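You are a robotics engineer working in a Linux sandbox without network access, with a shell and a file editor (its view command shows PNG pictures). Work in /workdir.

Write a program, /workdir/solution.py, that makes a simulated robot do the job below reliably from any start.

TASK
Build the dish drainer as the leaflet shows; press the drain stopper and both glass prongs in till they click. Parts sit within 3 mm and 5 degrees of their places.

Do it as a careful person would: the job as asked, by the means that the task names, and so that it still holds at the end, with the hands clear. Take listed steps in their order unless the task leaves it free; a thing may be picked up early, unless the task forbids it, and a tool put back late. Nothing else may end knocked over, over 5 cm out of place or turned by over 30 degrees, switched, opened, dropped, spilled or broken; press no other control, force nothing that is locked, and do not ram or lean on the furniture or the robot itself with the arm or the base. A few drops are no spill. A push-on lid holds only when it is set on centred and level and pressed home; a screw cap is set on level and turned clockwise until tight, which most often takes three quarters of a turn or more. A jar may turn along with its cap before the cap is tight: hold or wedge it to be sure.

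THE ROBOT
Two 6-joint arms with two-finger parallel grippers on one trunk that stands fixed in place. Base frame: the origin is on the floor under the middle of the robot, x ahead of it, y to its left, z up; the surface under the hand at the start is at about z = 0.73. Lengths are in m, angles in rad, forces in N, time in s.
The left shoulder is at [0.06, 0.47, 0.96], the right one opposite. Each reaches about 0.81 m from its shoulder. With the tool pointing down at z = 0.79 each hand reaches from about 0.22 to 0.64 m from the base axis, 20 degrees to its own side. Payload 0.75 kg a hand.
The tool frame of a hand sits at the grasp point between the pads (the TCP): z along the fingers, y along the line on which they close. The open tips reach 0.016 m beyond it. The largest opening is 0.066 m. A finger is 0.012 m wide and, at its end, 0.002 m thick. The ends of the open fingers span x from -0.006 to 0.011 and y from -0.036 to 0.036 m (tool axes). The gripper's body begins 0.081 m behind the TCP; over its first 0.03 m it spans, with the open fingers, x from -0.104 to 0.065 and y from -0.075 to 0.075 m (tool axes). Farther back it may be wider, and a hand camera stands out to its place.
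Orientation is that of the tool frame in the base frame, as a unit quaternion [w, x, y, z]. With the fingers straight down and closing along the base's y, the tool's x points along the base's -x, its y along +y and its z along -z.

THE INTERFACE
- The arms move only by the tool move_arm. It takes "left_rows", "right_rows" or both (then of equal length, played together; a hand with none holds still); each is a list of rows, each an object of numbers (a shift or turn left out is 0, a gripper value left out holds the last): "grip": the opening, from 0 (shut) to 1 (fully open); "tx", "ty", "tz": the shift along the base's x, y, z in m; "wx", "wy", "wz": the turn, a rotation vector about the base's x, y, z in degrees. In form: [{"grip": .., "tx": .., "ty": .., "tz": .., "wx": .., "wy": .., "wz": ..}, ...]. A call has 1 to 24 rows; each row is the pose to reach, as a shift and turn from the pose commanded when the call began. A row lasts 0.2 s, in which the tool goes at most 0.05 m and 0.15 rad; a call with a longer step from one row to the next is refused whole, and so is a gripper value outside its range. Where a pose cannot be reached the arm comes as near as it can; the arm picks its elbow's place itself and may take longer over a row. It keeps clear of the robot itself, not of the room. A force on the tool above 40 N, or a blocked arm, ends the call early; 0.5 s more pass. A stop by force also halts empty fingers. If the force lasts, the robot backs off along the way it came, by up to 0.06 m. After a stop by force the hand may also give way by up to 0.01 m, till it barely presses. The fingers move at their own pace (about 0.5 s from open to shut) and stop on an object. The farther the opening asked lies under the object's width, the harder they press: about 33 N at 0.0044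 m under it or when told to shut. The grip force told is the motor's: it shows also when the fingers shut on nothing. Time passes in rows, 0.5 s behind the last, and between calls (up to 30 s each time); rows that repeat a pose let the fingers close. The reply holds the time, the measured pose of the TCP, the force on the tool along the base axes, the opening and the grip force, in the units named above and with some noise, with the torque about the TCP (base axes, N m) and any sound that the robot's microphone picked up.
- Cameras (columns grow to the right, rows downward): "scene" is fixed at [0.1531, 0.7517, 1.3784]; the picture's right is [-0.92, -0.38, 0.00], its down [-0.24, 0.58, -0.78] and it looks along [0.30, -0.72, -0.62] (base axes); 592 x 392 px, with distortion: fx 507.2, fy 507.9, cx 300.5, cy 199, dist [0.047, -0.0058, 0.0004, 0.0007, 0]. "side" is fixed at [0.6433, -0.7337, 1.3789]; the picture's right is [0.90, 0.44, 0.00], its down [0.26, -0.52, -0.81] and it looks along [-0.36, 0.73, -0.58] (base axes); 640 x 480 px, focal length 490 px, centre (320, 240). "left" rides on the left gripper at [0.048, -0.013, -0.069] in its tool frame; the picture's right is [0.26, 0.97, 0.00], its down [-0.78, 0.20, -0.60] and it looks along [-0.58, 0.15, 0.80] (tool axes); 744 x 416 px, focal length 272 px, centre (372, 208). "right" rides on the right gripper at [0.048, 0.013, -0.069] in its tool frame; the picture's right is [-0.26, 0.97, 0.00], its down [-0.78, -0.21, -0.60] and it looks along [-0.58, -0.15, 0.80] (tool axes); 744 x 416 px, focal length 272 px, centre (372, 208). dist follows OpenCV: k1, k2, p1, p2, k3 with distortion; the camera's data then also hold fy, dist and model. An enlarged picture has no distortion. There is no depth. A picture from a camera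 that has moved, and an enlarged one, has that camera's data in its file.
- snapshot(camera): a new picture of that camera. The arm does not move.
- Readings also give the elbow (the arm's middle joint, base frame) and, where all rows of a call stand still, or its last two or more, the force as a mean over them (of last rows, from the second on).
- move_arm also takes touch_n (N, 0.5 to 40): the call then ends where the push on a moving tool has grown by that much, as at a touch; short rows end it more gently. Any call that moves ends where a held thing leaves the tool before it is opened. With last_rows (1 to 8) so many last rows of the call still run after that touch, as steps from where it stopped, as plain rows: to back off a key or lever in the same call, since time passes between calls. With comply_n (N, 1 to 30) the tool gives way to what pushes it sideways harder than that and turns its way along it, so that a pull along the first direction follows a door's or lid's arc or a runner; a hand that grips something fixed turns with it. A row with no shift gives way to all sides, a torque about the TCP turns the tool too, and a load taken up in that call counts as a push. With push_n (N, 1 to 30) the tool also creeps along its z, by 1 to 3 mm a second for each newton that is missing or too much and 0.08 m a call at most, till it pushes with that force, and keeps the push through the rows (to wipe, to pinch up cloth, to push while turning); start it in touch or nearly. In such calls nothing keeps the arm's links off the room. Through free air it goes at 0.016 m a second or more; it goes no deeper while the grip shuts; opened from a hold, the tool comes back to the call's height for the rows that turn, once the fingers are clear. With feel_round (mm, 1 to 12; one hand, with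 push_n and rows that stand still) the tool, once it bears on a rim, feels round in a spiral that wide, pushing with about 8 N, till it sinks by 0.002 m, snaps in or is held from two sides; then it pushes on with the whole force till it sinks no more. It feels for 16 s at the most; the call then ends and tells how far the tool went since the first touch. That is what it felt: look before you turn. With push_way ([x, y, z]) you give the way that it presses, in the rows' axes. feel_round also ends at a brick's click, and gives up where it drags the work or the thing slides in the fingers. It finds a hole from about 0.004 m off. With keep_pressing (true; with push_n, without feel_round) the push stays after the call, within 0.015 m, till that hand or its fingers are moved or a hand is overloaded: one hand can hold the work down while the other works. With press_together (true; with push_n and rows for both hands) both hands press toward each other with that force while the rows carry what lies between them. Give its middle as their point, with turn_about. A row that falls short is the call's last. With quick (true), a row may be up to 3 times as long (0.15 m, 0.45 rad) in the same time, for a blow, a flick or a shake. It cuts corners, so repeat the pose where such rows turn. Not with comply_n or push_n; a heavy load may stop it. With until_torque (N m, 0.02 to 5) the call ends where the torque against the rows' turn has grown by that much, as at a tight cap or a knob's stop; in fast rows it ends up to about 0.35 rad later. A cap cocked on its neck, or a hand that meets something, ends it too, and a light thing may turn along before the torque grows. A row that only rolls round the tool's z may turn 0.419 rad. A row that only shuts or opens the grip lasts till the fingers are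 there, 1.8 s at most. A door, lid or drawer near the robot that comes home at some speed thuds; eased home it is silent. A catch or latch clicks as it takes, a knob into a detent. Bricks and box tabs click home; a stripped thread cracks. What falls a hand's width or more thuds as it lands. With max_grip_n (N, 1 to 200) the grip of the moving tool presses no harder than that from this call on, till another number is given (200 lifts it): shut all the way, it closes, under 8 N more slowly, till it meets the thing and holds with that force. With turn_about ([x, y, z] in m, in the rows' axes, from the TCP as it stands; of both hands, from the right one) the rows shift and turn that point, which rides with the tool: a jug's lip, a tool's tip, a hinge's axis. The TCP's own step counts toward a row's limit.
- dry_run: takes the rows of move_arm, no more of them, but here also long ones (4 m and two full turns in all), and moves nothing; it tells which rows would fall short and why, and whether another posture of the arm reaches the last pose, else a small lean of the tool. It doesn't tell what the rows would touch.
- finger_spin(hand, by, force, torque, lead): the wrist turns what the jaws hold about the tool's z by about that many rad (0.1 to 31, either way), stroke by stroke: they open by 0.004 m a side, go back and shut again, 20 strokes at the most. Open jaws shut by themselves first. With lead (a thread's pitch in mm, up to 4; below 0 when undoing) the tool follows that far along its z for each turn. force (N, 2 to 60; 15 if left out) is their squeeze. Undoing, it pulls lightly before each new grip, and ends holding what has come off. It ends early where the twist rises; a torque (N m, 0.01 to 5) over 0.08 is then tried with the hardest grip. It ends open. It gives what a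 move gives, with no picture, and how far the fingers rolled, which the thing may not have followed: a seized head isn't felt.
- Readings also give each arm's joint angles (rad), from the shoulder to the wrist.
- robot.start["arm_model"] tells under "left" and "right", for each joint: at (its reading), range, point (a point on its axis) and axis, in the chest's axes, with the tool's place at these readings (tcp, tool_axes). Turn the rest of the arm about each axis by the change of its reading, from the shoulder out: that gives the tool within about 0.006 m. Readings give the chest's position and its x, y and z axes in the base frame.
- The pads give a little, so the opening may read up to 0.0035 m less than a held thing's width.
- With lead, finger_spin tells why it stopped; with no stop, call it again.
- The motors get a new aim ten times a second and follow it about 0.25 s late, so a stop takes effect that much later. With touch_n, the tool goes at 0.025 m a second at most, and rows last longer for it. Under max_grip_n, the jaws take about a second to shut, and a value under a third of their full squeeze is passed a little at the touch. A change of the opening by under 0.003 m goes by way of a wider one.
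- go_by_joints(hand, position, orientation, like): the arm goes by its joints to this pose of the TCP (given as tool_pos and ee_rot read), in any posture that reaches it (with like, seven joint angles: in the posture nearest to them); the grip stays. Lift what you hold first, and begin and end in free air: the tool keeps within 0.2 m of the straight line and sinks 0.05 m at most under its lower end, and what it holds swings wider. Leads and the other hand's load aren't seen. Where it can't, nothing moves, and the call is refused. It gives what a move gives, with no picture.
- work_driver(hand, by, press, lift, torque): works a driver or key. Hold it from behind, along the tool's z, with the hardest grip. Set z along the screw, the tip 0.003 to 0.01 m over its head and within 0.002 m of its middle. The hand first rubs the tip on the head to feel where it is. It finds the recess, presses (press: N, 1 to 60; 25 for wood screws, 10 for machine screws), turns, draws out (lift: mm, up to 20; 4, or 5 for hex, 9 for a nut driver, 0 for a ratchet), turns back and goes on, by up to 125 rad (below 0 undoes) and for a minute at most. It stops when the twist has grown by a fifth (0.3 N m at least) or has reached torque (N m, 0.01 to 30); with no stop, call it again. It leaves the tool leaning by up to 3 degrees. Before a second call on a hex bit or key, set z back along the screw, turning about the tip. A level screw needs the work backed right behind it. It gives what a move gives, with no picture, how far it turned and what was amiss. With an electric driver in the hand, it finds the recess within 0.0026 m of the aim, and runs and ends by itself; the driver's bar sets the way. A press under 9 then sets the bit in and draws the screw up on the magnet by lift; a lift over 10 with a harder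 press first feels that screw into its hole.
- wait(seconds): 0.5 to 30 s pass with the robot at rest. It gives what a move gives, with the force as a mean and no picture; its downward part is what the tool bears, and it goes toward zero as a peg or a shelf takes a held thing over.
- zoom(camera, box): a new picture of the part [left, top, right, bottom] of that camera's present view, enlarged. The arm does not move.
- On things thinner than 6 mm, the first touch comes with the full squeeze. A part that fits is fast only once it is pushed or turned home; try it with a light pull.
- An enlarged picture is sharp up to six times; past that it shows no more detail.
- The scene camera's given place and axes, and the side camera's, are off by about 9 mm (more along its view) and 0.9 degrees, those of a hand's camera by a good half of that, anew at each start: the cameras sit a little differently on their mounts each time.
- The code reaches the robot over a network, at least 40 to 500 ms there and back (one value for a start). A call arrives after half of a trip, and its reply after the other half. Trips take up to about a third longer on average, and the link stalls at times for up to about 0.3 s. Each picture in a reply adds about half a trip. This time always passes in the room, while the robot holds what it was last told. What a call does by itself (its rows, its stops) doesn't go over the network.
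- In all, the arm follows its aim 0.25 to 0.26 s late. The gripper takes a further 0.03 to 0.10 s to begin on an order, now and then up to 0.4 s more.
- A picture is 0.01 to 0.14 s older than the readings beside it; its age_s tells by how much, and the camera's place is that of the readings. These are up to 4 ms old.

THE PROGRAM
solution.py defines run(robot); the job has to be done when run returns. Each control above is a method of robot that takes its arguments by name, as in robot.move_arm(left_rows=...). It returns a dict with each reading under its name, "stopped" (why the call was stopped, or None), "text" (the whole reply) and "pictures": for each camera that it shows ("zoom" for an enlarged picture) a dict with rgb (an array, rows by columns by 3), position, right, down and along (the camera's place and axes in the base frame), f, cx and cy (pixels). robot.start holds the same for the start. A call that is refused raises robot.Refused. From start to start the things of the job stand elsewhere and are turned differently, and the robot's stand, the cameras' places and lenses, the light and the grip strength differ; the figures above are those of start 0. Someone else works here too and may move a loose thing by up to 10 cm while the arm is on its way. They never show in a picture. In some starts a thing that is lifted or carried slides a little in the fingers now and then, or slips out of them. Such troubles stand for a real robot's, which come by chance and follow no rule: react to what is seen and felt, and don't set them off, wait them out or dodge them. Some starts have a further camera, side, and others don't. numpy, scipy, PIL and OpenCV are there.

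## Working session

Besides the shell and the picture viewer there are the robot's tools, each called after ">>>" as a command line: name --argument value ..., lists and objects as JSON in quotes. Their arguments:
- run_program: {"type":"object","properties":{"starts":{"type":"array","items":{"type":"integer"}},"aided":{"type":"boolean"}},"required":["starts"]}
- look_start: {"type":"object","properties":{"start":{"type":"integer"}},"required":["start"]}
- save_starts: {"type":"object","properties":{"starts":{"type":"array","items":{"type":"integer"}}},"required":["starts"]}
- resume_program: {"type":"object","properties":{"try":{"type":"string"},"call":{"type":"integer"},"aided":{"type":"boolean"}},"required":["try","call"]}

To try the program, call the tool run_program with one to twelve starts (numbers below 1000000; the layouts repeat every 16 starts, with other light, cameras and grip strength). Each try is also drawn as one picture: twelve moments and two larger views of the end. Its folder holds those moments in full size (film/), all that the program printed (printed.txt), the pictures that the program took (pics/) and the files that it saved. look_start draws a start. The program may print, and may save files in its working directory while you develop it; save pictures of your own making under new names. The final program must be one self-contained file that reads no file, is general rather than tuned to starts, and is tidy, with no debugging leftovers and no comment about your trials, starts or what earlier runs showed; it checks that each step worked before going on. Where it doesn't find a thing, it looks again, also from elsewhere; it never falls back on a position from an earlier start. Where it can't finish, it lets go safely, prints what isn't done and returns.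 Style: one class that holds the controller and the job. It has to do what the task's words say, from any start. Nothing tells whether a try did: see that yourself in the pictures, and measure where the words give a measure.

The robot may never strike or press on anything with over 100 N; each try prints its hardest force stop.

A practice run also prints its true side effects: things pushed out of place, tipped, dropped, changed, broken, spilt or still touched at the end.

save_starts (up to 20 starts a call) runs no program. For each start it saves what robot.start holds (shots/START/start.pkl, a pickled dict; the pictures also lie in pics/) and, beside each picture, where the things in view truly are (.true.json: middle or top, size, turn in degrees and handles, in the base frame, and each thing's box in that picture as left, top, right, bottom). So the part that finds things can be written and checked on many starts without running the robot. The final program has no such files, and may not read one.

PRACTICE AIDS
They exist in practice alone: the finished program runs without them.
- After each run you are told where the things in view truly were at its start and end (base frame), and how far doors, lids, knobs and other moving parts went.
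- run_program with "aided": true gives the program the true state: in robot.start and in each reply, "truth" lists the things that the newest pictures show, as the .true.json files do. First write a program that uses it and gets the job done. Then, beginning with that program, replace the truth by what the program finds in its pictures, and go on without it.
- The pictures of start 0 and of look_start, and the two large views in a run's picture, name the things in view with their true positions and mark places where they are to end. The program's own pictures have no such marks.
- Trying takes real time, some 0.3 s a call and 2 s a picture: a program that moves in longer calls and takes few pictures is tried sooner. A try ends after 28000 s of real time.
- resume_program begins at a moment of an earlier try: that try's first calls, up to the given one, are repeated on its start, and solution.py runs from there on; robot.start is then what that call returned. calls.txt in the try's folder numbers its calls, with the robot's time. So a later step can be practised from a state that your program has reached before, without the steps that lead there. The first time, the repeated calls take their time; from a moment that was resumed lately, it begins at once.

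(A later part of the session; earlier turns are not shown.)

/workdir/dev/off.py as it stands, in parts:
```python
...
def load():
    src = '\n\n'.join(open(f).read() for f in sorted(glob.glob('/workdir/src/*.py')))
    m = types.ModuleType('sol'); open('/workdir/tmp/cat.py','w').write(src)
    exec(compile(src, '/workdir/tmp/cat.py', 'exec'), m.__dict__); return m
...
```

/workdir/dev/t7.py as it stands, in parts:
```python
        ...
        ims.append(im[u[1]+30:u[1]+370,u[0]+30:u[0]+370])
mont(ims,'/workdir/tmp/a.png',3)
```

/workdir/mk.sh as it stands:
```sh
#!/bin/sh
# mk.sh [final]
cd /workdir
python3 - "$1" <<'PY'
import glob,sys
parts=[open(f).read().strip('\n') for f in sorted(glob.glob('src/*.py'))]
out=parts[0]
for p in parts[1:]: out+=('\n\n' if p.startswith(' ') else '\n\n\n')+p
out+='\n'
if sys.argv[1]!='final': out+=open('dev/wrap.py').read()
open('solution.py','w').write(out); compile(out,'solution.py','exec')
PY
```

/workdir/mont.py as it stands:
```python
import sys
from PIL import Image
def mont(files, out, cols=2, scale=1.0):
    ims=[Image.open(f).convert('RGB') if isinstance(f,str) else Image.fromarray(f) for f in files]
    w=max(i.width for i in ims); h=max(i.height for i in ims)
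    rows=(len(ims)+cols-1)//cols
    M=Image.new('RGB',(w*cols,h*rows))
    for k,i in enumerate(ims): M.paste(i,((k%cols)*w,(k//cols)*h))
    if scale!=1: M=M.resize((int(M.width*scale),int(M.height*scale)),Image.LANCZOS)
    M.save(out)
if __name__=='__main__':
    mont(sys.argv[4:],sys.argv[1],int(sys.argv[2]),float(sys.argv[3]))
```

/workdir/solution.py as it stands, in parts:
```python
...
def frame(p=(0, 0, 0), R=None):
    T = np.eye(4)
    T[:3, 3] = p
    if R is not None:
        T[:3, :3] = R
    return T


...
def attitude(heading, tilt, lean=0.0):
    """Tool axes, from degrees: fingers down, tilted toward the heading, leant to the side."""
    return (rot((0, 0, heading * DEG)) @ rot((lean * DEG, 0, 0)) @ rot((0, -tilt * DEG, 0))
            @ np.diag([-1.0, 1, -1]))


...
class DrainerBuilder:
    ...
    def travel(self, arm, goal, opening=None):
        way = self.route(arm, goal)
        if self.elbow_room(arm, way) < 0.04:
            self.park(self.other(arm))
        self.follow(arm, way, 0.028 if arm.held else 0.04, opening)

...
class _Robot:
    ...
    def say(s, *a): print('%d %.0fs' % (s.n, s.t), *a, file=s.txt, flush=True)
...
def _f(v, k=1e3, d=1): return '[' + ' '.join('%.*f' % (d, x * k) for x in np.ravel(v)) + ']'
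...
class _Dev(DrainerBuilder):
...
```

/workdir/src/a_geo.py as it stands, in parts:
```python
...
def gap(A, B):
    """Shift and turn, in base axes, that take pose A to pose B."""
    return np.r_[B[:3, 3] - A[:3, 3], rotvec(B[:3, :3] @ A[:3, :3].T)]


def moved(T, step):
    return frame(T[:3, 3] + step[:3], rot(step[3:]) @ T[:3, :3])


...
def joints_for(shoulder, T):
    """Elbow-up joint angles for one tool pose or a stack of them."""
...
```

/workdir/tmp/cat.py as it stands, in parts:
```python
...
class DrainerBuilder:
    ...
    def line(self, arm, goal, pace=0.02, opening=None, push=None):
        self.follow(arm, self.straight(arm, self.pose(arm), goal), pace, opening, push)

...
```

>>> run_program --starts '[8,0,4]' --aided true

```text
start 8: the program ran to its end; ended at 170 s after 144 calls; force stops 0; side effects: none; picture: runs/011_start8/film.png
truly, at the start (base frame, m): drainer base middle [0.468, -0.022, 0.742], turned -89.0 degrees; drainer rail middle [0.299, 0.111, 0.741], turned -80.0 degrees; drainer rail middle [0.328, -0.118, 0.741], turned -90.0 degrees; plate hoop middle [0.499, 0.406, 0.789], turned -96.0 degrees; plate hoop middle [0.495, 0.369, 0.789], turned -96.0 degrees; plate hoop middle [0.491, 0.331, 0.789], turned -96.0 degrees; plate hoop middle [0.487, 0.293, 0.789], turned -96.0 degrees; plate hoop middle [0.484, 0.255, 0.789], turned -96.0 degrees; cutlery cup middle [0.338, -0.343, 0.775], turned -115.0 degrees; cup divider middle [0.435, -0.386, 0.792], turned -97.0 degrees; glass prong middle [0.568, -0.276, 0.793], turned 91.0 degrees; glass prong middle [0.568, -0.328, 0.793], turned 91.0 degrees; drain stopper middle [0.283, -0.251, 0.743], turned -162.0 degrees; hoop holder middle [0.491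, 0.331, 0.752], turned -96.0 degrees; divider rack middle [0.435, -0.386, 0.75], turned -97.0 degrees; prong holder middle [0.568, -0.302, 0.74], turned -89.0 degrees
truly, at the end (base frame, m): drainer base middle [0.468, -0.022, 0.742], turned -89.0 degrees; drainer rail middle [0.299, 0.111, 0.741], turned -80.0 degrees; drainer rail middle [0.328, -0.118, 0.741], turned -90.0 degrees; plate hoop middle [0.499, 0.406, 0.789], turned -96.0 degrees; plate hoop middle [0.495, 0.369, 0.789], turned -96.0 degrees; plate hoop middle [0.491, 0.331, 0.789], turned -96.0 degrees; plate hoop middle [0.487, 0.293, 0.789], turned -96.0 degrees; plate hoop middle [0.484, 0.255, 0.789], turned -96.0 degrees; cutlery cup middle [0.338, -0.343, 0.775], turned -115.0 degrees; cup divider middle [0.435, -0.386, 0.792], turned -97.0 degrees; glass prong middle [0.568, -0.276, 0.793], turned 91.0 degrees; glass prong middle [0.568, -0.328, 0.793], turned 91.0 degrees; drain stopper middle [0.283, -0.251, 0.743], turned -162.0 degrees; divider rack middle [0.435, -0.386, 0.75], turned -97.0 degrees; hoop holder middle [0.491, 0.331, 0.752], turned -96.0 degrees; prong holder middle [0.568, -0.302, 0.74], turned -89.0 degrees

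start 0: the program ran to its end; ended at 165 s after 144 calls; force stops 0; side effects: none; picture: runs/011_start0/film.png
truly, at the start (base frame, m): drainer base middle [0.494, -0.008, 0.742], turned -89.0 degrees; drainer rail middle [0.273, 0.077, 0.741], turned -92.0 degrees; drainer rail middle [0.328, -0.156, 0.741], turned -76.0 degrees; plate hoop middle [0.434, 0.403, 0.789], turned -82.0 degrees; plate hoop middle [0.439, 0.365, 0.789], turned -82.0 degrees; plate hoop middle [0.444, 0.327, 0.789], turned -82.0 degrees; plate hoop middle [0.449, 0.29, 0.789], turned -82.0 degrees; plate hoop middle [0.454, 0.252, 0.789], turned -82.0 degrees; cutlery cup middle [0.439, -0.251, 0.775], turned -87.0 degrees; cup divider middle [0.412, -0.374, 0.792], turned -81.0 degrees; glass prong middle [0.618, -0.279, 0.793], turned 99.0 degrees; glass prong middle [0.626, -0.331, 0.793], turned 99.0 degrees; drain stopper middle [0.308, -0.292, 0.743], turned -37.0 degrees; hoop holder middle [0.444, 0.327, 0.752], turned -82.0 degrees; divider rack middle [0.412, -0.374, 0.75], turned -81.0 degrees; prong holder middle [0.622, -0.305, 0.74], turned -81.0 degrees
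truly, at the end (base frame, m): drainer base middle [0.494, -0.008, 0.742], turned -89.0 degrees; drainer rail middle [0.273, 0.077, 0.741], turned -92.0 degrees; drainer rail middle [0.328, -0.156, 0.741], turned -76.0 degrees; plate hoop middle [0.434, 0.403, 0.789], turned -82.0 degrees; plate hoop middle [0.439, 0.365, 0.789], turned -82.0 degrees; plate hoop middle [0.444, 0.327, 0.789], turned -82.0 degrees; plate hoop middle [0.449, 0.29, 0.789], turned -82.0 degrees; plate hoop middle [0.454, 0.252, 0.789], turned -82.0 degrees; cutlery cup middle [0.439, -0.251, 0.775], turned -87.0 degrees; cup divider middle [0.412, -0.374, 0.792], turned -81.0 degrees; glass prong middle [0.618, -0.279, 0.793], turned 99.0 degrees; glass prong middle [0.626, -0.331, 0.793], turned 99.0 degrees; drain stopper middle [0.308, -0.292, 0.743], turned -37.0 degrees; divider rack middle [0.412, -0.374, 0.75], turned -81.0 degrees; hoop holder middle [0.444, 0.327, 0.752], turned -82.0 degrees; press knob middle [0.348, 0.715, 0.738], turned 90.0 degrees

start 4: the program ran to its end; ended at 147 s after 144 calls; force stops 0; side effects: none; picture: runs/011_start4/film.png
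truly, at the start (base frame, m): drainer base middle [0.536, 0.055, 0.742], turned -85.0 degrees; drainer rail middle [0.37, 0.336, 0.741], turned -70.0 degrees; drainer rail middle [0.359, -0.008, 0.741], turned -80.0 degrees; plate hoop middle [0.567, 0.433, 0.789], turned -86.0 degrees; plate hoop middle [0.57, 0.395, 0.789], turned -86.0 degrees; plate hoop middle [0.572, 0.357, 0.789], turned -86.0 degrees; plate hoop middle [0.574, 0.319, 0.789], turned -86.0 degrees; plate hoop middle [0.577, 0.281, 0.789], turned -86.0 degrees; cutlery cup middle [0.482, -0.206, 0.775], turned -108.0 degrees; cup divider middle [0.369, -0.18, 0.792], turned -80.0 degrees; glass prong middle [0.599, -0.208, 0.793], turned 87.0 degrees; glass prong middle [0.596, -0.26, 0.793], turned 87.0 degrees; drain stopper middle [0.705, -0.34, 0.743], turned -32.0 degrees; divider rack middle [0.369, -0.18, 0.75], turned -80.0 degrees; hoop holder middle [0.572, 0.357, 0.752], turned -86.0 degrees; prong holder middle [0.598, -0.234, 0.74], turned -93.0 degrees
truly, at the end (base frame, m): drainer base middle [0.536, 0.055, 0.742], turned -85.0 degrees; drainer rail middle [0.37, 0.336, 0.741], turned -70.0 degrees; drainer rail middle [0.359, -0.008, 0.741], turned -80.0 degrees; plate hoop middle [0.567, 0.433, 0.789], turned -86.0 degrees; plate hoop middle [0.57, 0.395, 0.789], turned -86.0 degrees; plate hoop middle [0.572, 0.357, 0.789], turned -86.0 degrees; plate hoop middle [0.574, 0.319, 0.789], turned -86.0 degrees; plate hoop middle [0.577, 0.281, 0.789], turned -86.0 degrees; cutlery cup middle [0.482, -0.206, 0.775], turned -108.0 degrees; cup divider middle [0.369, -0.18, 0.792], turned -80.0 degrees; glass prong middle [0.599, -0.208, 0.793], turned 87.0 degrees; glass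 prong middle [0.596, -0.26, 0.793], turned 87.0 degrees; drain stopper middle [0.705, -0.34, 0.743], turned -32.0 degrees; hoop holder middle [0.572, 0.357, 0.752], turned -86.0 degrees; divider rack middle [0.369, -0.18, 0.75], turned -80.0 degrees; prong holder middle [0.598, -0.234, 0.74], turned -93.0 degrees
```

```bash
cd /workdir/dev && cat > t10.py <<'EOF'
from off import *
ims=[]
for S in (8,0,4):
  rec=pickle.load(open(f'/workdir/runs/011_start{S}/rec.pkl','rb'))
  for name in ('right','left'):
    R=[r for r in rec if r[0]==name]; C=np.array([r[3] for r in R])*1e3; Q=np.array([r[4] for r in R])*1e3
    for j in range(6):
        im=np.full((200,240,3),255,np.uint8); sc=(2 if j==1 else 5)
        x=C[1:,j]-Q[:-1,j]; y=C[1:,j]-Q[1:,j]; mid=(np.percentile(y,90)+np.percentile(y,10))/2
        for g in range(-60,61,10):
            cv2.line(im,(120+g*sc,0),(120+g*sc,200),(225,225,225)); cv2.line(im,(0,100+g*sc),(240,100+g*sc),(225,225,225))
        for a,b_,r in zip(x-mid,y-mid,R[1:]): cv2.circle(im,(int(120+a*sc),int(100-b_*sc)),2,(0,160,0) if r[2] else (255,0,0) if r[1]==1 else (0,0,255),-1)
        cv2.putText(im,f'{S}{name[0]} j{j} mid {mid:.0f}',(2,12),0,.4,(0,0,0)); im[:,-1]=0; im[-1]=0
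        ims.append(im)
mont(ims,'/workdir/tmp/a.png',6)
EOF
python3 t10.py
```

```text
(no output)
```

View /workdir/tmp/a.png

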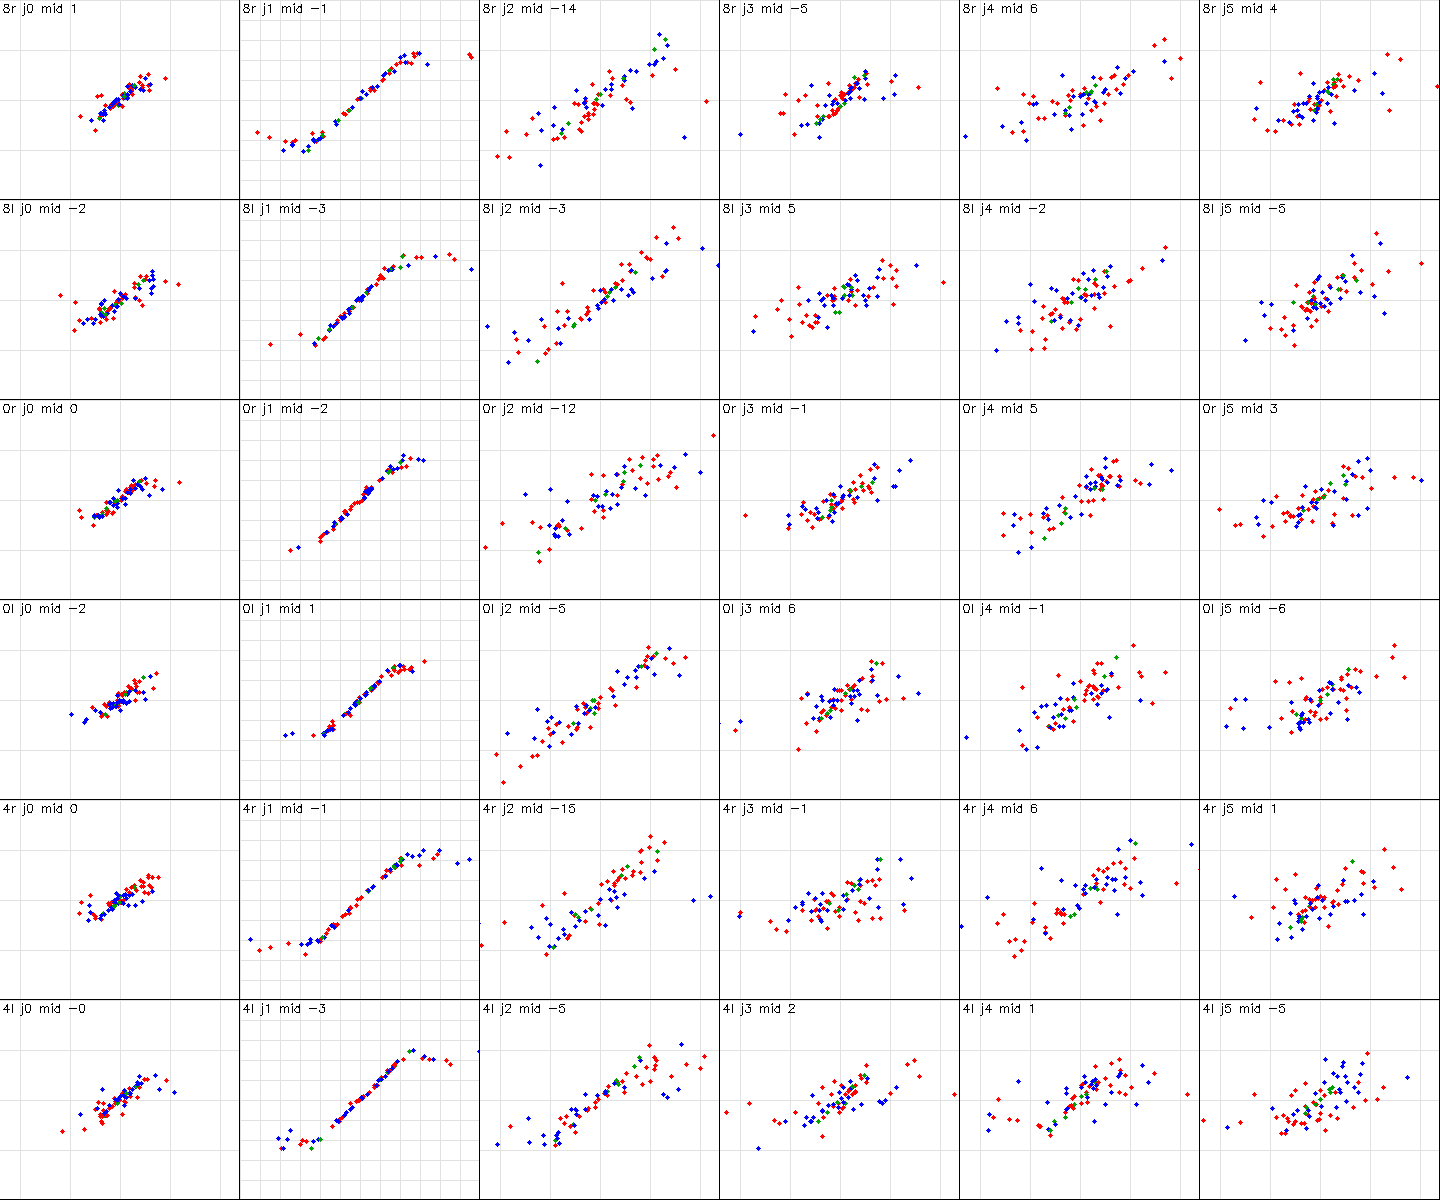

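```bash
cd /workdir/dev && cat >> off.py <<'EOF'
def readlog(d):
    f=open(f'/workdir/runs/{d}/log.pkl','rb'); out=[]
    while True:
        try: out.append(pickle.load(f))
        except Exception: return out
EOF
cat > t11.py <<'EOF'
from off import *
np.set_printoptions(precision=2,suppress=True,linewidth=200)
X=[];Y=[];DC=[];H=[]
for S in (8,0,4):
  rec=pickle.load(open(f'/workdir/runs/011_start{S}/rec.pkl','rb')); L={x[3]['time_s']:x[3] for x in readlog(f'011_start{S}') if x[0]=='move_arm'}
  for name in ('right','left'):
    R=[r for r in rec if r[0]==name]; C=np.array([r[3] for r in R])*1e3; Q=np.array([r[4] for r in R])*1e3
    Q2=np.array([np.array(L[r[5]][name+'_joint angles'])[[0,1,3,4,5,6]] for r in R])*1e3*[-1,1,1,-1,1,-1]
    print(S,name,'pose-joint',(Q-Q2).mean(0),(Q-Q2).std(0))
    e=C[1:]-Q2[:-1]; e-=np.mean(C[1:]-Q2[1:],0); X.append(e); Y.append(np.diff(Q2,axis=0)); DC.append(np.diff(C,axis=0)); H+= [r[2] for r in R[1:]]
X,Y,DC=map(np.vstack,(X,Y,DC)); H=np.array(H)
print('hold',Y[H].std(0))
for j in range(6):
    best=None
    for p in np.arange(1,30,.5):
        A=np.c_[X, np.sign(X[:,j])*np.maximum(np.abs(X[:,j])-p,0), Y[:,1]*(j!=1), Y[:,2]*(j!=2), DC[:,j]]
        c=np.linalg.lstsq(A,Y[:,j],rcond=None)[0]; r=np.std(A@c-Y[:,j])
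        if best is None or r<best[0]: best=(round(r,2),p,c)
    print(j,*best,Y[:,j].std().round(1))
ims=[]
for j in range(6):
    im=np.full((330,400,3),255,np.uint8); sc=(3 if j==1 else 9)
    for g in range(-60,61,5):
        cv2.line(im,(200+g*sc,0),(200+g*sc,330),(225,225,225) if g else (0,0,0)); cv2.line(im,(0,165+g*sc),(400,165+g*sc),(225,225,225) if g else (0,0,0))
    for a,b_,h in zip(X[:,j],Y[:,j]+np.random.uniform(-.3,.3,len(Y)),H): cv2.circle(im,(int(200+a*sc),int(165-b_*sc)),1,(0,160,0) if h else (255,0,0),-1)
    ims.append(im)
mont(ims,'/workdir/tmp/a.png',3)
EOF
python3 t11.py
```

```text
8 right pose-joint [1639.29   -0.26    0.07 -278.35   -0.42 1718.74] [11.05  0.89  1.12 16.08  1.28 14.07]
8 left pose-joint [-0.02 -0.83  0.65  0.7  -0.29 -1.74] [0.83 0.98 1.21 1.1  1.27 1.36]
0 right pose-joint [1638.8    -0.27    0.06 -284.79   -0.52 1716.25] [ 9.38  0.9   1.24 12.53  1.25 20.16]
0 left pose-joint [-0.22 -0.23 -0.08  0.82 -0.15 -1.41] [0.65 0.81 1.15 1.04 1.45 1.28]
4 right pose-joint [1636.51    0.54   -0.94 -277.1    -0.07 1728.96] [12.18  0.94  1.23 23.34  1.33 23.56]
4 left pose-joint [ 0.34 -0.55  0.55  0.61 -0.96 -0.89] [0.66 0.73 0.88 1.01 1.33 1.05]
hold [0.55 1.   1.02 0.83 0.81 0.69]
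0 2.07 7.5 [ 0.16  0.01  0.02 -0.01 -0.   -0.01 -0.3   0.01 -0.05 -0.02] 2.2
1 1.72 21.0 [ 0.03  0.05  0.07  0.   -0.   -0.    0.94  0.   -0.13 -0.02] 9.1
2 2.55 9.5 [-0.03  0.06  0.26  0.    0.04  0.01  0.73 -0.07  0.    0.03] 5.8
3 4.76 16.5 [-0.   -0.03  0.    0.2  -0.01  0.01 -0.39  0.1   0.01  0.04] 5.1
4 2.25 6.5 [ 0.   -0.    0.19 -0.    0.49 -0.01  0.41 -0.   -0.4  -0.06] 5.6
5 4.82 11.5 [-0.07 -0.01  0.05 -0.01  0.02  0.34 -0.54 -0.01 -0.11 -0.19] 5.2
```

```bash
cd /workdir/dev && sed -i "s/\*1e3\*\[-1,1,1,-1,1,-1\]/*1e3*([-1,1,1,-1,1,-1] if name=='left' else 1)/" t11.py && python3 t11.py
```

```text
8 right pose-joint [ 0.4  -0.26  0.07 -0.46 -0.42  1.4 ] [0.78 0.89 1.12 1.   1.28 1.39]
8 left pose-joint [-0.02 -0.83  0.65  0.7  -0.29 -1.74] [0.83 0.98 1.21 1.1  1.27 1.36]
0 right pose-joint [ 0.35 -0.27  0.06 -0.59 -0.52  1.17] [0.79 0.9  1.24 1.05 1.25 1.3 ]
0 left pose-joint [-0.22 -0.23 -0.08  0.82 -0.15 -1.41] [0.65 0.81 1.15 1.04 1.45 1.28]
4 right pose-joint [ 0.54  0.54 -0.94 -0.76 -0.07  1.42] [0.73 0.94 1.23 1.14 1.33 1.53]
4 left pose-joint [ 0.34 -0.55  0.55  0.61 -0.96 -0.89] [0.66 0.73 0.88 1.01 1.33 1.05]
hold [0.55 1.   1.02 0.83 0.81 0.68]
0 1.18 3.5 [ 0.26  0.02  0.02  0.02  0.02 -0.01  0.69 -0.03 -0.05 -0.08] 2.2
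1 1.73 21.5 [ 0.02  0.06  0.08  0.02 -0.   -0.01  0.95 -0.   -0.14 -0.02] 9.1
2 2.54 9.5 [ 0.07  0.06  0.26  0.01  0.04  0.01  0.73 -0.08  0.    0.02] 5.8
3 1.99 4.5 [ 0.05 -0.02  0.01  0.43  0.    0.02  0.5   0.04 -0.02 -0.04] 5.1
4 2.25 6.5 [ 0.03 -0.    0.2  -0.    0.48  0.01  0.41 -0.   -0.41 -0.06] 5.6
5 2.5 6.0 [-0.03  0.01  0.04  0.02  0.02  0.41  0.59 -0.02 -0.07 -0.  ] 5.2
```

View /workdir/tmp/a.png

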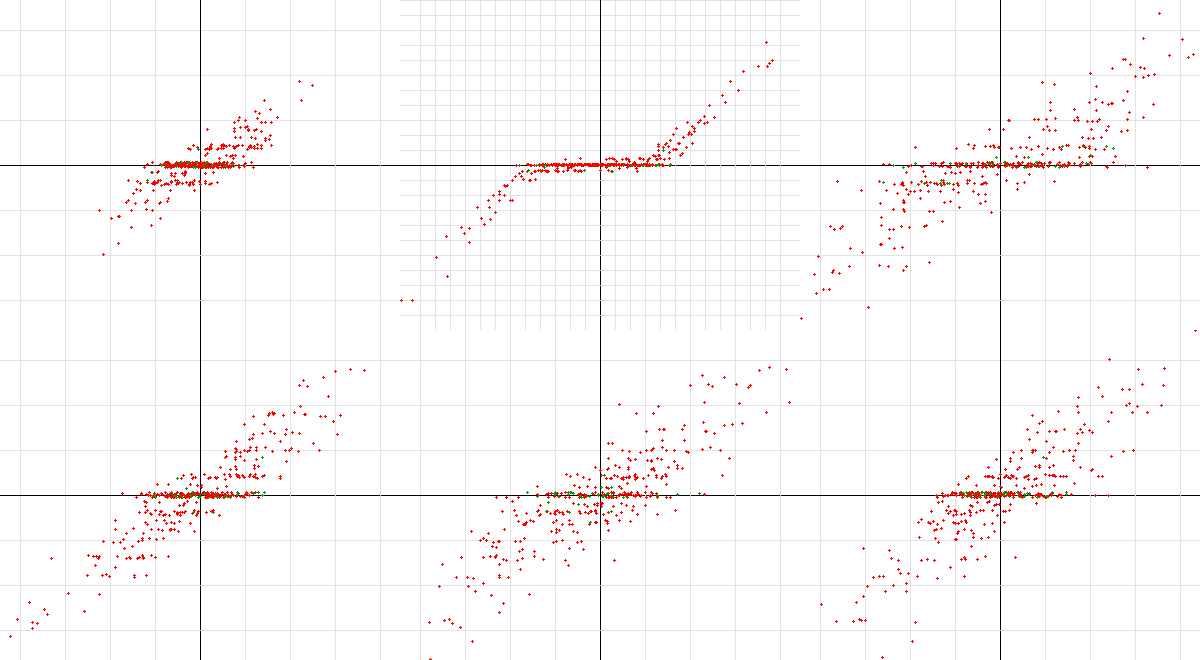

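```bash
cd /workdir/dev && cat > t12.py <<'EOF'
from off import *
m=load()
np.set_printoptions(precision=2,suppress=True,linewidth=200)
RR=[]
for S in (8,0,4):
  rec=pickle.load(open(f'/workdir/runs/011_start{S}/rec.pkl','rb')); L={x[3]['time_s']:x[3] for x in readlog(f'011_start{S}') if x[0]=='move_arm'}
  for name in ('right','left'):
    R=[r for r in rec if r[0]==name]; C=np.array([r[3] for r in R])*1e3; Q=np.array([r[4] for r in R])*1e3
    Q2=np.array([np.array(L[r[5]][name+'_joint angles'])[[0,1,3,4,5,6]] for r in R])*1e3*([-1,1,1,-1,1,-1] if name=='left' else 1)
    D=np.diff(Q,axis=0); E=(C-Q)[1:]
    r=np.where(np.abs(D)>[1.5,4,4,3,3,3],E-np.sign(D)*[2.5,22,7,2.5,3.5,3],np.nan); r-=np.nanmean(r,0); RR.append(r)
    if S==8 and name=='right':
        for k in range(0,32): print(np.round(C[k]-C[0],1),np.round(Q[k]-Q[0],1),np.round(Q2[k]-Q2[0]).astype(int),L[R[k][5]][name+'_force'])
RR=np.array(RR)
print('sd',np.nanstd(RR,(0,1)))
for lag in (1,2,3,5,10): print(lag,np.nanmean(RR[:,lag:]*RR[:,:-lag],(0,1))/np.nanvar(RR,(0,1)))
Z=RR.reshape(-1,6)/np.nanstd(RR,(0,1)); print(np.nanmean(Z[:,:,None]*Z[:,None],0))
EOF
python3 t12.py
```

```text
[0. 0. 0. 0. 0. 0.] [0. 0. 0. 0. 0. 0.] [0 0 0 0 0 0] [0.7, 1.3, 5.0]
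[ -0.3   4.3   5.6  -4.8 -12.2   1.5] [-0.   5.3  5.7  1.4 -7.  -1.4] [ 0  6  7  0 -7  0] [0.6, 2.6, 5.6]
[  2.7   8.   -0.6  -5.4 -15.   -0.6] [ -1.2   9.2   7.3   2.3 -16.9  -2. ] [ -1   9   7   0 -16   0] [-2.4, -2.5, 3.3]
[  3.6  10.6   2.1  -3.6 -10.7  -1. ] [ -0.8  16.5   5.9   3.1 -11.3  -1.7] [  0  16   7   0 -13   0] [-8.3, -8.5, 0.3]
[ 2.5 12.7  0.5 -8.2 -5.9 -1.9] [  0.6  18.4   6.3  -4.7 -11.6   2.5] [  0  18   7  -7 -11   4] [-6.6, -7.9, 1.4]
[ 2.6  0.4 -0.  -8.9 -4.7 -3.9] [ 1.1 19.   5.6 -5.9 -7.1  3.2] [ 0 18  7 -9 -7  4] [-2.5, -2.0, -1.3]
[ -1.6 -26.9  -0.4  -9.8  -8.6 -12.1] [ 0.3 18.4  5.2 -5.6 -6.7 -5.9] [ 0 18  5 -9 -9 -5] [3.1, 4.7, -5.6]
[ -1.7 -26.8  -2.1 -10.5  -5.3 -13.2] [ -1.5  17.2   5.5  -3.9  -7.6 -10.3] [-1 18  5 -9 -9 -7] [5.2, 7.6, -5.0]
[ -4.3 -12.8  -0.2 -13.   -5.5 -11. ] [ -6.1  16.9   5.5  -5.3  -9.1 -12.4] [ -7  16   5  -9  -9 -10] [1.4, 2.0, -2.6]
[ -4.3 -12.8  -0.2 -13.   -5.5 -11. ] [ -6.6  16.9   4.8  -5.3  -8.5 -12.9] [ -7  16   5  -9  -9 -10] [1.1, 2.4, -2.5]
[ -6.5  -2.2  -2.4  -7.2   7.8 -14.1] [ -7.1  17.4   5.8  -4.9  -4.4 -13.8] [ -7  16   7  -9  -7 -10] [7.2, 7.9, 0.5]
[ -7.5  16.6  -3.3  -5.6  16.9 -17.9] [ -7.   22.4   7.6  -5.2   7.3 -13.8] [ -7  21   7  -9   7 -12] [-9.6, -9.1, -0.8]
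[ -7.4   5.2  -2.4  -6.9  11.9 -20.6] [ -7.8  24.9   3.2  -4.9  11.9 -15.1] [ -7  23   5  -9  10 -14] [-8.1, -9.7, -2.5]
[-11.3 -18.   -5.5   6.4   7.6 -14. ] [-13.   22.6   5.8   8.3   6.6 -12.5] [-14  23   3   5   8 -14] [-0.5, 0.1, -7.7]
[ -8.  -24.8   2.6   1.9   0.8 -18.9] [-13.6  19.7   1.9   9.6   3.2 -15.7] [-14  18   3   7   1 -16] [13.9, 12.1, -2.2]
[ -6.9 -28.3  18.2   9.1 -12.1 -12. ] [-13.   12.7  23.5  13.1 -15.7 -14.5] [-14  13  24  10 -18 -14] [13.3, 13.6, -1.0]
[ -6.2 -29.8  17.4  10.2  -7.4 -17.7] [ -9.1  12.8  24.3  13.1 -13.5 -14.6] [ -8  11  26  10 -16 -14] [5.4, 4.4, -5.3]
[ -5.9 -48.5  34.4  -2.6   6.   -0.7] [-8.7 -3.5 33.3  4.6  0.3 -6.5] [-8 -5 34  3 -2 -5] [12.6, 12.4, -3.3]
[ -3.2 -73.2  33.7  -0.6  10.4  14.9] [ -6.6 -30.   38.5   3.6   6.   14.4] [ -7 -31  38   0   5  16] [8.1, 7.5, -4.2]
[ -3.2 -73.2  33.7  -0.6  10.4  14.9] [ -6.4 -30.9  37.7   5.1   6.3  14. ] [ -7 -31  38   0   5  16] [8.7, 8.1, -5.8]
[  -4.  -106.4   19.1   -8.4    8.2   -0.2] [ -5.4 -65.8  27.8   3.   12.   -1.4] [ -7 -68  29   0   8  -2] [4.8, 5.0, -5.4]
[  -6.4 -122.6   18.6  -12.4  -14.5  -14.1] [ -5.7 -77.8  24.5  -9.1  -5.3  -5.8] [ -7 -80  26 -11  -7  -5] [1.9, 4.3, -4.8]
[  -4.4 -110.2   18.1  -14.4  -15.3  -12. ] [ -6.4 -78.9  20.   -7.3 -10.3 -15.2] [ -7 -80  22 -11 -13 -14] [-4.1, -3.7, -4.4]
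[  -3.5 -104.2   19.4  -10.9  -11.2  -13.3] [ -6.6 -80.2  21.6  -7.5 -13.5 -15. ] [ -7 -80  21 -11 -14 -12] [0.9, 0.6, -1.8]
[ -1.2 -93.4   2.  -23.9  -9.9  -9.6] [ -4.9 -79.   14.  -16.7  -9.  -11.2] [ -5 -80  15 -19 -11  -9] [-7.6, -9.2, -2.7]
[ -3.4 -48.7  -9.2 -25.7   2.  -10.8] [ -5.2 -47.3   7.3 -20.1  -4.1 -11.1] [ -5 -47   8 -23  -6  -9] [-12.4, -12.5, -3.0]
[  1.4 -44.3   4.5 -19.1   3.5 -19. ] [ -2.3 -41.8   8.6 -19.9  -2.2 -11.9] [ -1 -43  10 -23  -6 -10] [-2.6, -1.1, 3.6]
[ -0.7 -54.2   6.1 -14.    3.1 -16.3] [ -2.  -40.2   6.8 -13.3   6.  -14.3] [ -1 -41   8 -16   3 -14] [-11.0, -11.5, -2.6]
[ -1.5 -64.9  -6.6 -15.8  -4.  -16.5] [ -2.1 -41.2   6.2 -14.2  -6.4 -13.3] [ -1 -41   5 -16  -6 -12] [-5.5, -5.6, -2.6]
[ -1.5 -64.9  -6.6 -15.8  -4.  -16.5] [ -1.3 -41.2   5.  -15.9  -6.5 -12.1] [ -1 -41   3 -18  -6 -12] [-3.7, -6.1, -3.2]
[ -4.3 -47.3 -20.5   5.4  11.6 -21.6] [ -2.  -40.5  -4.2   2.4  -1.9 -15.4] [ -1 -41  -4   0  -2 -16] [-12.0, -12.6, -2.9]
[ -6.   -9.2 -12.3  -4.5  28.3  -3.7] [-0.8 -6.1 -4.  -3.4 17.5  0.5] [-1 -7 -4 -4 15 -2] [-1.2, -1.4, 3.0]
sd [2.15 3.21 4.96 3.22 4.57 4.29]
1 [ 0.04  0.32  0.28  0.08 -0.14 -0.16]
2 [ 0.03  0.06 -0.31  0.2   0.12  0.2 ]
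3 [-0.01  0.06  0.09  0.41 -0.07 -0.05]
5 [ 0.32  0.41  0.21  0.15 -0.04 -0.16]
10 [ 0.21 -0.36  0.12  0.02 -0.08  0.01]
[[ 1.   -0.15 -0.18 -0.72  0.36  0.79]
 [-0.15  1.   -0.35  0.02  0.08  0.05]
 [-0.18 -0.35  1.    0.02 -0.68  0.08]
 [-0.72  0.02  0.02  1.    0.07 -0.73]
 [ 0.36  0.08 -0.68  0.07  1.    0.09]
 [ 0.79  0.05  0.08 -0.73  0.09  1.  ]]
```

```bash
cd /workdir && cat > dev/e7.py <<'EOF'

def run(robot):
    r = _Robot(robot); b = _Dev(r); arm = b.arms[1]
    b.travel(arm, frame((0.5, -0.47, 0.98), attitude(0, 0)))
    def series(name, n, rows, **k):
        P = []
        for _ in range(n): P.append(r.move_arm(right_rows=rows, **k)['right_tool_pos'])
        D = np.diff(P, axis=0)
        r.say(name); [r.say('  ', 'xyz'[a], _f(D[:, a])) for a in range(3)]
    series('y .3', 24, [dict(ty=.0003)])
    series('y 1', 16, [dict(ty=.001)])
    series('y 3', 16, [dict(ty=.003)])
    series('y -3 hold', 14, [dict(ty=-.003)] * 3)
    series('y -3 in 6', 14, [dict(ty=-.0005 * k) for k in range(1, 7)])
    series('y 3 touch', 12, [dict(ty=.003)], touch_n=35)
    series('y -10', 10, [dict(ty=-.01)])
    series('z -3', 20, [dict(tz=-.003)])
    series('y 2 w', 14, [dict(ty=.002, tz=-.002, tx=.0003, wz=.2, wx=.1)])
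EOF
./mk.sh; cat dev/e7.py >> solution.py
```

```text
(no output)
```

>>> run_program --starts '[8]' --aided true

```text
start 8: the program ran to its end; ended at 160 s after 141 calls; force stops 0; side effects: none; picture: runs/012_start8/film.png
truly, at the start (base frame, m): drainer base middle [0.468, -0.022, 0.742], turned -89.0 degrees; drainer rail middle [0.299, 0.111, 0.741], turned -80.0 degrees; drainer rail middle [0.328, -0.118, 0.741], turned -90.0 degrees; plate hoop middle [0.499, 0.406, 0.789], turned -96.0 degrees; plate hoop middle [0.495, 0.369, 0.789], turned -96.0 degrees; plate hoop middle [0.491, 0.331, 0.789], turned -96.0 degrees; plate hoop middle [0.487, 0.293, 0.789], turned -96.0 degrees; plate hoop middle [0.484, 0.255, 0.789], turned -96.0 degrees; cutlery cup middle [0.338, -0.343, 0.775], turned -115.0 degrees; cup divider middle [0.435, -0.386, 0.792], turned -97.0 degrees; glass prong middle [0.568, -0.276, 0.793], turned 91.0 degrees; glass prong middle [0.568, -0.328, 0.793], turned 91.0 degrees; drain stopper middle [0.283, -0.251, 0.743], turned -162.0 degrees; hoop holder middle [0.491, 0.331, 0.752], turned -96.0 degrees; divider rack middle [0.435, -0.386, 0.75], turned -97.0 degrees; prong holder middle [0.568, -0.302, 0.74], turned -89.0 degrees
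truly, at the end (base frame, m): drainer base middle [0.468, -0.022, 0.742], turned -89.0 degrees; drainer rail middle [0.299, 0.111, 0.741], turned -80.0 degrees; drainer rail middle [0.328, -0.118, 0.741], turned -90.0 degrees; plate hoop middle [0.499, 0.406, 0.789], turned -96.0 degrees; plate hoop middle [0.495, 0.369, 0.789], turned -96.0 degrees; plate hoop middle [0.491, 0.331, 0.789], turned -96.0 degrees; plate hoop middle [0.487, 0.293, 0.789], turned -96.0 degrees; plate hoop middle [0.484, 0.255, 0.789], turned -96.0 degrees; cutlery cup middle [0.338, -0.343, 0.775], turned -115.0 degrees; cup divider middle [0.435, -0.386, 0.792], turned -97.0 degrees; glass prong middle [0.568, -0.276, 0.793], turned 91.0 degrees; glass prong middle [0.568, -0.328, 0.793], turned 91.0 degrees; drain stopper middle [0.283, -0.251, 0.743], turned -162.0 degrees; divider rack middle [0.435, -0.386, 0.75], turned -97.0 degrees; prong holder middle [0.568, -0.302, 0.74], turned -89.0 degrees; hoop holder middle [0.491, 0.331, 0.752], turned -96.0 degrees
```

```bash
cd /workdir && cat runs/012_start8/log.txt
```

```text
25 27s y .3
25 27s    x [0.0 -0.2 0.0 0.0 -0.1 -0.2 0.2 0.0 0.0 -0.2 0.0 0.1 0.0 0.0 0.0 0.0 -0.1 -0.1 0.1 0.0 -0.1 -0.1 0.0]
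25 27s    y [0.0 -0.1 0.0 0.1 0.1 0.2 0.3 0.1 0.1 0.3 0.6 0.6 0.1 0.0 0.5 0.1 0.1 0.9 0.7 0.1 0.0 0.7 0.1]
25 27s    z [0.2 0.3 0.2 0.2 0.1 0.1 0.2 0.2 0.3 0.4 -0.1 0.3 0.2 0.2 0.1 0.2 0.2 0.2 0.2 0.1 0.1 0.1 0.3]
41 42s y 1
41 42s    x [-0.1 -0.1 0.2 -0.2 -0.1 0.1 0.1 -0.2 0.0 0.0 -0.1 -0.2 0.4 -0.6 0.1]
41 42s    y [1.0 1.0 1.6 0.9 1.4 0.7 0.8 0.7 1.0 0.8 1.1 1.0 0.9 1.0 1.0]
41 42s    z [0.1 0.3 0.0 0.0 0.3 -0.1 0.2 0.0 0.3 -0.2 0.4 0.0 0.2 0.3 -0.1]
57 58s y 3
57 58s    x [-0.1 0.0 0.0 -0.2 -0.3 0.0 0.2 -0.4 0.1 0.1 -0.4 0.2 0.0 -0.3 -0.3]
57 58s    y [2.1 3.1 3.3 3.1 3.1 2.7 2.2 3.6 3.4 2.5 2.8 4.2 3.1 3.3 2.2]
57 58s    z [0.4 0.1 0.2 0.2 0.2 0.2 0.9 0.2 0.5 0.3 0.4 0.8 0.4 0.4 -0.1]
71 77s y -3 hold
71 77s    x [1.0 0.5 0.5 0.2 0.2 0.2 0.4 0.1 -0.5 -0.3 -1.0 0.3 0.0]
71 77s    y [-3.3 -3.1 -3.3 -2.7 -2.8 -2.4 -4.1 -3.2 -4.3 -2.7 -2.5 -2.5 -3.3]
71 77s    z [0.1 0.2 0.3 -0.1 -0.1 -0.1 -0.1 -0.7 -0.6 -0.9 -1.2 -0.1 -0.2]
85 105s y -3 in 6
85 105s    x [-0.4 -0.1 0.0 0.0 0.1 -0.3 0.3 -0.1 -0.2 0.3 -0.2 0.0 0.0]
85 105s    y [-2.1 -3.1 -3.1 -2.6 -3.6 -2.8 -2.8 -3.6 -3.0 -3.3 -1.7 -3.8 -3.1]
85 105s    z [-0.5 -0.1 0.0 0.0 0.1 -0.1 0.4 -0.2 0.1 0.3 0.2 0.0 0.5]
97 117s y 3 touch
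97 117s    x [0.0 0.0 0.3 -0.2 0.1 0.0 -0.2 0.1 -0.1 0.1 0.0]
97 117s    y [3.3 2.5 3.7 2.2 3.7 3.2 4.3 3.1 2.9 2.6 3.2]
97 117s    z [0.0 0.1 0.1 0.1 -0.1 0.1 0.5 -0.3 0.3 -0.1 0.2]
107 127s y -10
107 127s    x [0.3 -0.1 -0.3 -0.5 -0.8 -0.6 0.3 -0.2 1.3]
107 127s    y [-10.4 -10.6 -9.2 -10.3 -9.7 -11.0 -9.1 -9.2 -9.6]
107 127s    z [0.1 0.0 -0.1 0.4 -0.2 1.4 2.9 1.6 0.2]
127 146s z -3
127 146s    x [0.1 -0.5 -0.1 -1.0 0.3 0.1 -0.1 0.0 0.2 0.4 0.0 0.7 -1.0 0.6 -0.1 -0.3 -0.5 0.3 0.1]
127 146s    y [-0.4 -0.7 0.0 0.4 -0.3 -0.2 0.1 -0.3 0.2 -0.2 0.1 -0.2 0.1 -0.2 -0.1 0.1 0.0 0.1 0.1]
127 146s    z [-3.0 -3.0 -2.8 -3.5 -2.6 -3.0 -3.0 -3.5 -2.6 -3.0 -3.3 -3.2 -3.0 -2.1 -2.9 -3.4 -3.3 -3.1 -2.6]
141 160s y 2 w
141 160s    x [-0.1 -0.2 0.3 0.0 0.9 0.0 0.8 -0.1 0.4 -0.5 0.1 0.3 0.4]
141 160s    y [1.7 1.9 2.1 1.9 1.9 2.1 2.0 2.3 1.4 2.5 2.5 0.5 2.6]
141 160s    z [-1.7 -2.0 -2.4 -3.8 -0.9 -2.5 -0.9 -2.0 -2.3 -2.7 -1.8 -1.3 -3.5]
```

```bash
cd /workdir/dev && cat > t13.py <<'EOF'
from off import *
m=load()
from scipy.spatial.transform import Rotation
np.set_printoptions(precision=1,suppress=True,linewidth=200)
L=readlog(sys.argv[1]); st=L[0][3]
def rd(r,h):
    w,*xyz=r[h+'_ee_rot']; return m.frame(r[h+'_tool_pos'],Rotation.from_quat([*xyz,w]).as_matrix())
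C={h:rd(st,h) for h in ('left','right')}; sh={h:np.add(st['arm_model'][h]['point'][1], st['chest position']) for h in C}
print(sh)
for n,i,k,r in L:
    if n!='move_arm': continue
    for h in C:
        if h+'_rows' in k:
            w=k[h+'_rows'][-1]; C[h]=m.moved(C[h],np.array([w.get(a,0) for a in ('tx','ty','tz','wx','wy','wz')])*[1,1,1,m.DEG,m.DEG,m.DEG])
            if int(sys.argv[2])<=i<=int(sys.argv[3]): print(i,h[0],len(k[h+'_rows']),m.gap(rd(r,h),C[h])*1e3,(m.joints_for(sh[h],C[h])-m.joints_for(sh[h],rd(r,h)))*1e3,r[h+'_tool_pos'],r[('left' if h=='right' else 'right')+'_tool_pos'])
EOF
python3 t13.py 010_start8 0 30
```

```text
{'left': array([0.1, 0.5, 1. ]), 'right': array([ 0.1, -0.5,  1. ])}
1 l 5 [ -2.2   2.5   7.2 -22.5 -17.5  -4.3] [  4.  -27.9  11.5  -4.2  -8.8  11. ] [0.3204, 0.1993, 1.0719] [0.3366, -0.1101, 1.0179]
3 r 5 [-6.2 -2.8  4.7  7.4 -6.9  9.9] [  4.3 -27.7  21.6   0.   -2.2  -6.6] [0.3231, -0.2, 1.0719] [0.3205, 0.1992, 1.0727]
5 l 5 [  0.8   3.3   6.2  -7.  -25.6  -1. ] [  4.7 -19.8   3.4   7.6  -8.5   7.4] [0.378, 0.2599, 1.0679] [0.3227, -0.2003, 1.072]
7 r 5 [ -3.6  -1.9   4.3   3.2 -21.8   3. ] [  4.6 -27.3  20.3  -8.4 -13.5  -0.5] [0.3799, -0.2601, 1.0698] [0.3784, 0.2603, 1.0679]
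9 l 5 [ 0.7 -1.5 -1.6  3.1 -0.7 -4. ] [-2.9  6.3 -4.5  3.  -0.6  1.6] [0.444, 0.1998, 1.0641] [0.3798, -0.2605, 1.0698]
11 r 5 [-0.3  2.  -2.6 -8.8 -3.5 -1.5] [ 7.7  4.3  2.  -9.2 -3.9  7.7] [0.4407, -0.1982, 1.0636] [0.4443, 0.1995, 1.0643]
13 r 11 [  0.7  -2.1 -11.  -20.6   0.6   7.2] [  2.8  32.    2.2 -18.4 -19.5   8.1] [0.2849, -0.2468, 0.8433] [0.445, 0.1985, 1.0643]
15 r 5 [  2.   -0.2 -10.  -19.6  -2.    3.5] [  4.7  37.1 -12.4 -23.3 -12.5  20.3] [0.2875, -0.2524, 0.7849] [0.4452, 0.1984, 1.0642]
17 r 4 [  3.7   4.2  -8.5 -12.7  -6.3  -4.1] [  9.   37.8 -25.8 -19.9  -7.8  29.8] [0.2865, -0.2482, 0.7656] [0.4453, 0.1983, 1.0641]
18 r 3 [  4.    3.6  -7.9 -17.8 -11.1   2. ] [ 11.5  35.4 -25.5 -32.7  -5.6  37.5] [0.288, -0.25, 0.7572] [0.4453, 0.1982, 1.064]
19 r 2 [  4.7   5.6  -2.   -4.2 -20.4   4.5] [ 12.5  14.6 -19.6 -27.2  -6.8  31.1] [0.287, -0.2507, 0.7572] [0.4454, 0.1981, 1.0639]
20 r 1 [  4.5   5.4  -2.3  -4.2 -20.5   2. ] [ 12.4  15.  -18.4 -27.   -8.4  33.4] [0.2872, -0.2505, 0.7575] [0.4454, 0.1981, 1.0638]
21 r 10 [  6.3   4.8   4.3   5.2 -32.6  -0.5] [  8.2  -6.5 -12.7 -24.9  -7.6  27.3] [0.2886, -0.2486, 0.8095] [0.4455, 0.1979, 1.0636]
22 r 12 [  2.7   3.4  -5.  -14.6  -3.8   5.3] [  6.4  26.7 -31.6 -14.3  12.5   8.7] [0.394, -0.1351, 0.7926] [0.4456, 0.1978, 1.0634]
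23 l 19 [  1.   -1.6  -5.1  -1.6 -19.8  14.9] [ -6.    1.2  15.3 -11.3 -38.8  14.6] [0.4023, 0.0403, 0.8354] [0.3931, -0.1357, 0.7914]
26 r 3 [  5.9   3.5  -4.3  -8.7 -13.9   4. ] [  3.1  25.2 -32.6 -18.1   3.8   8.8] [0.3989, -0.1342, 0.7883] [0.4019, 0.0404, 0.8349]
27 r 2 [ 4.8  3.6 -3.4 -4.8 -9.6 -2.4] [  2.2  21.8 -29.5 -11.2   4.3  10.5] [0.4036, -0.1294, 0.7891] [0.4017, 0.0405, 0.8345]
28 r 2 [  4.7   5.5  13.8   4.9 -32.8   6.1] [  9.3 -19.9 -16.7 -22.   10.1  14.6] [0.4003, -0.1328, 0.788] [0.4015, 0.0405, 0.8342]
29 r 2 [  5.7   7.2  12.5   8.2 -36.3   0.6] [ 10.2 -14.7 -21.3 -22.1   4.9  21.2] [0.401, -0.132, 0.7886] [0.4014, 0.0406, 0.8339]
30 r 2 [  4.2   6.3  12.4   7.8 -26.9   1.4] [  8.4 -15.3 -19.8 -14.8  10.9  14.6] [0.4, -0.133, 0.7888] [0.4013, 0.0407, 0.8335]
```

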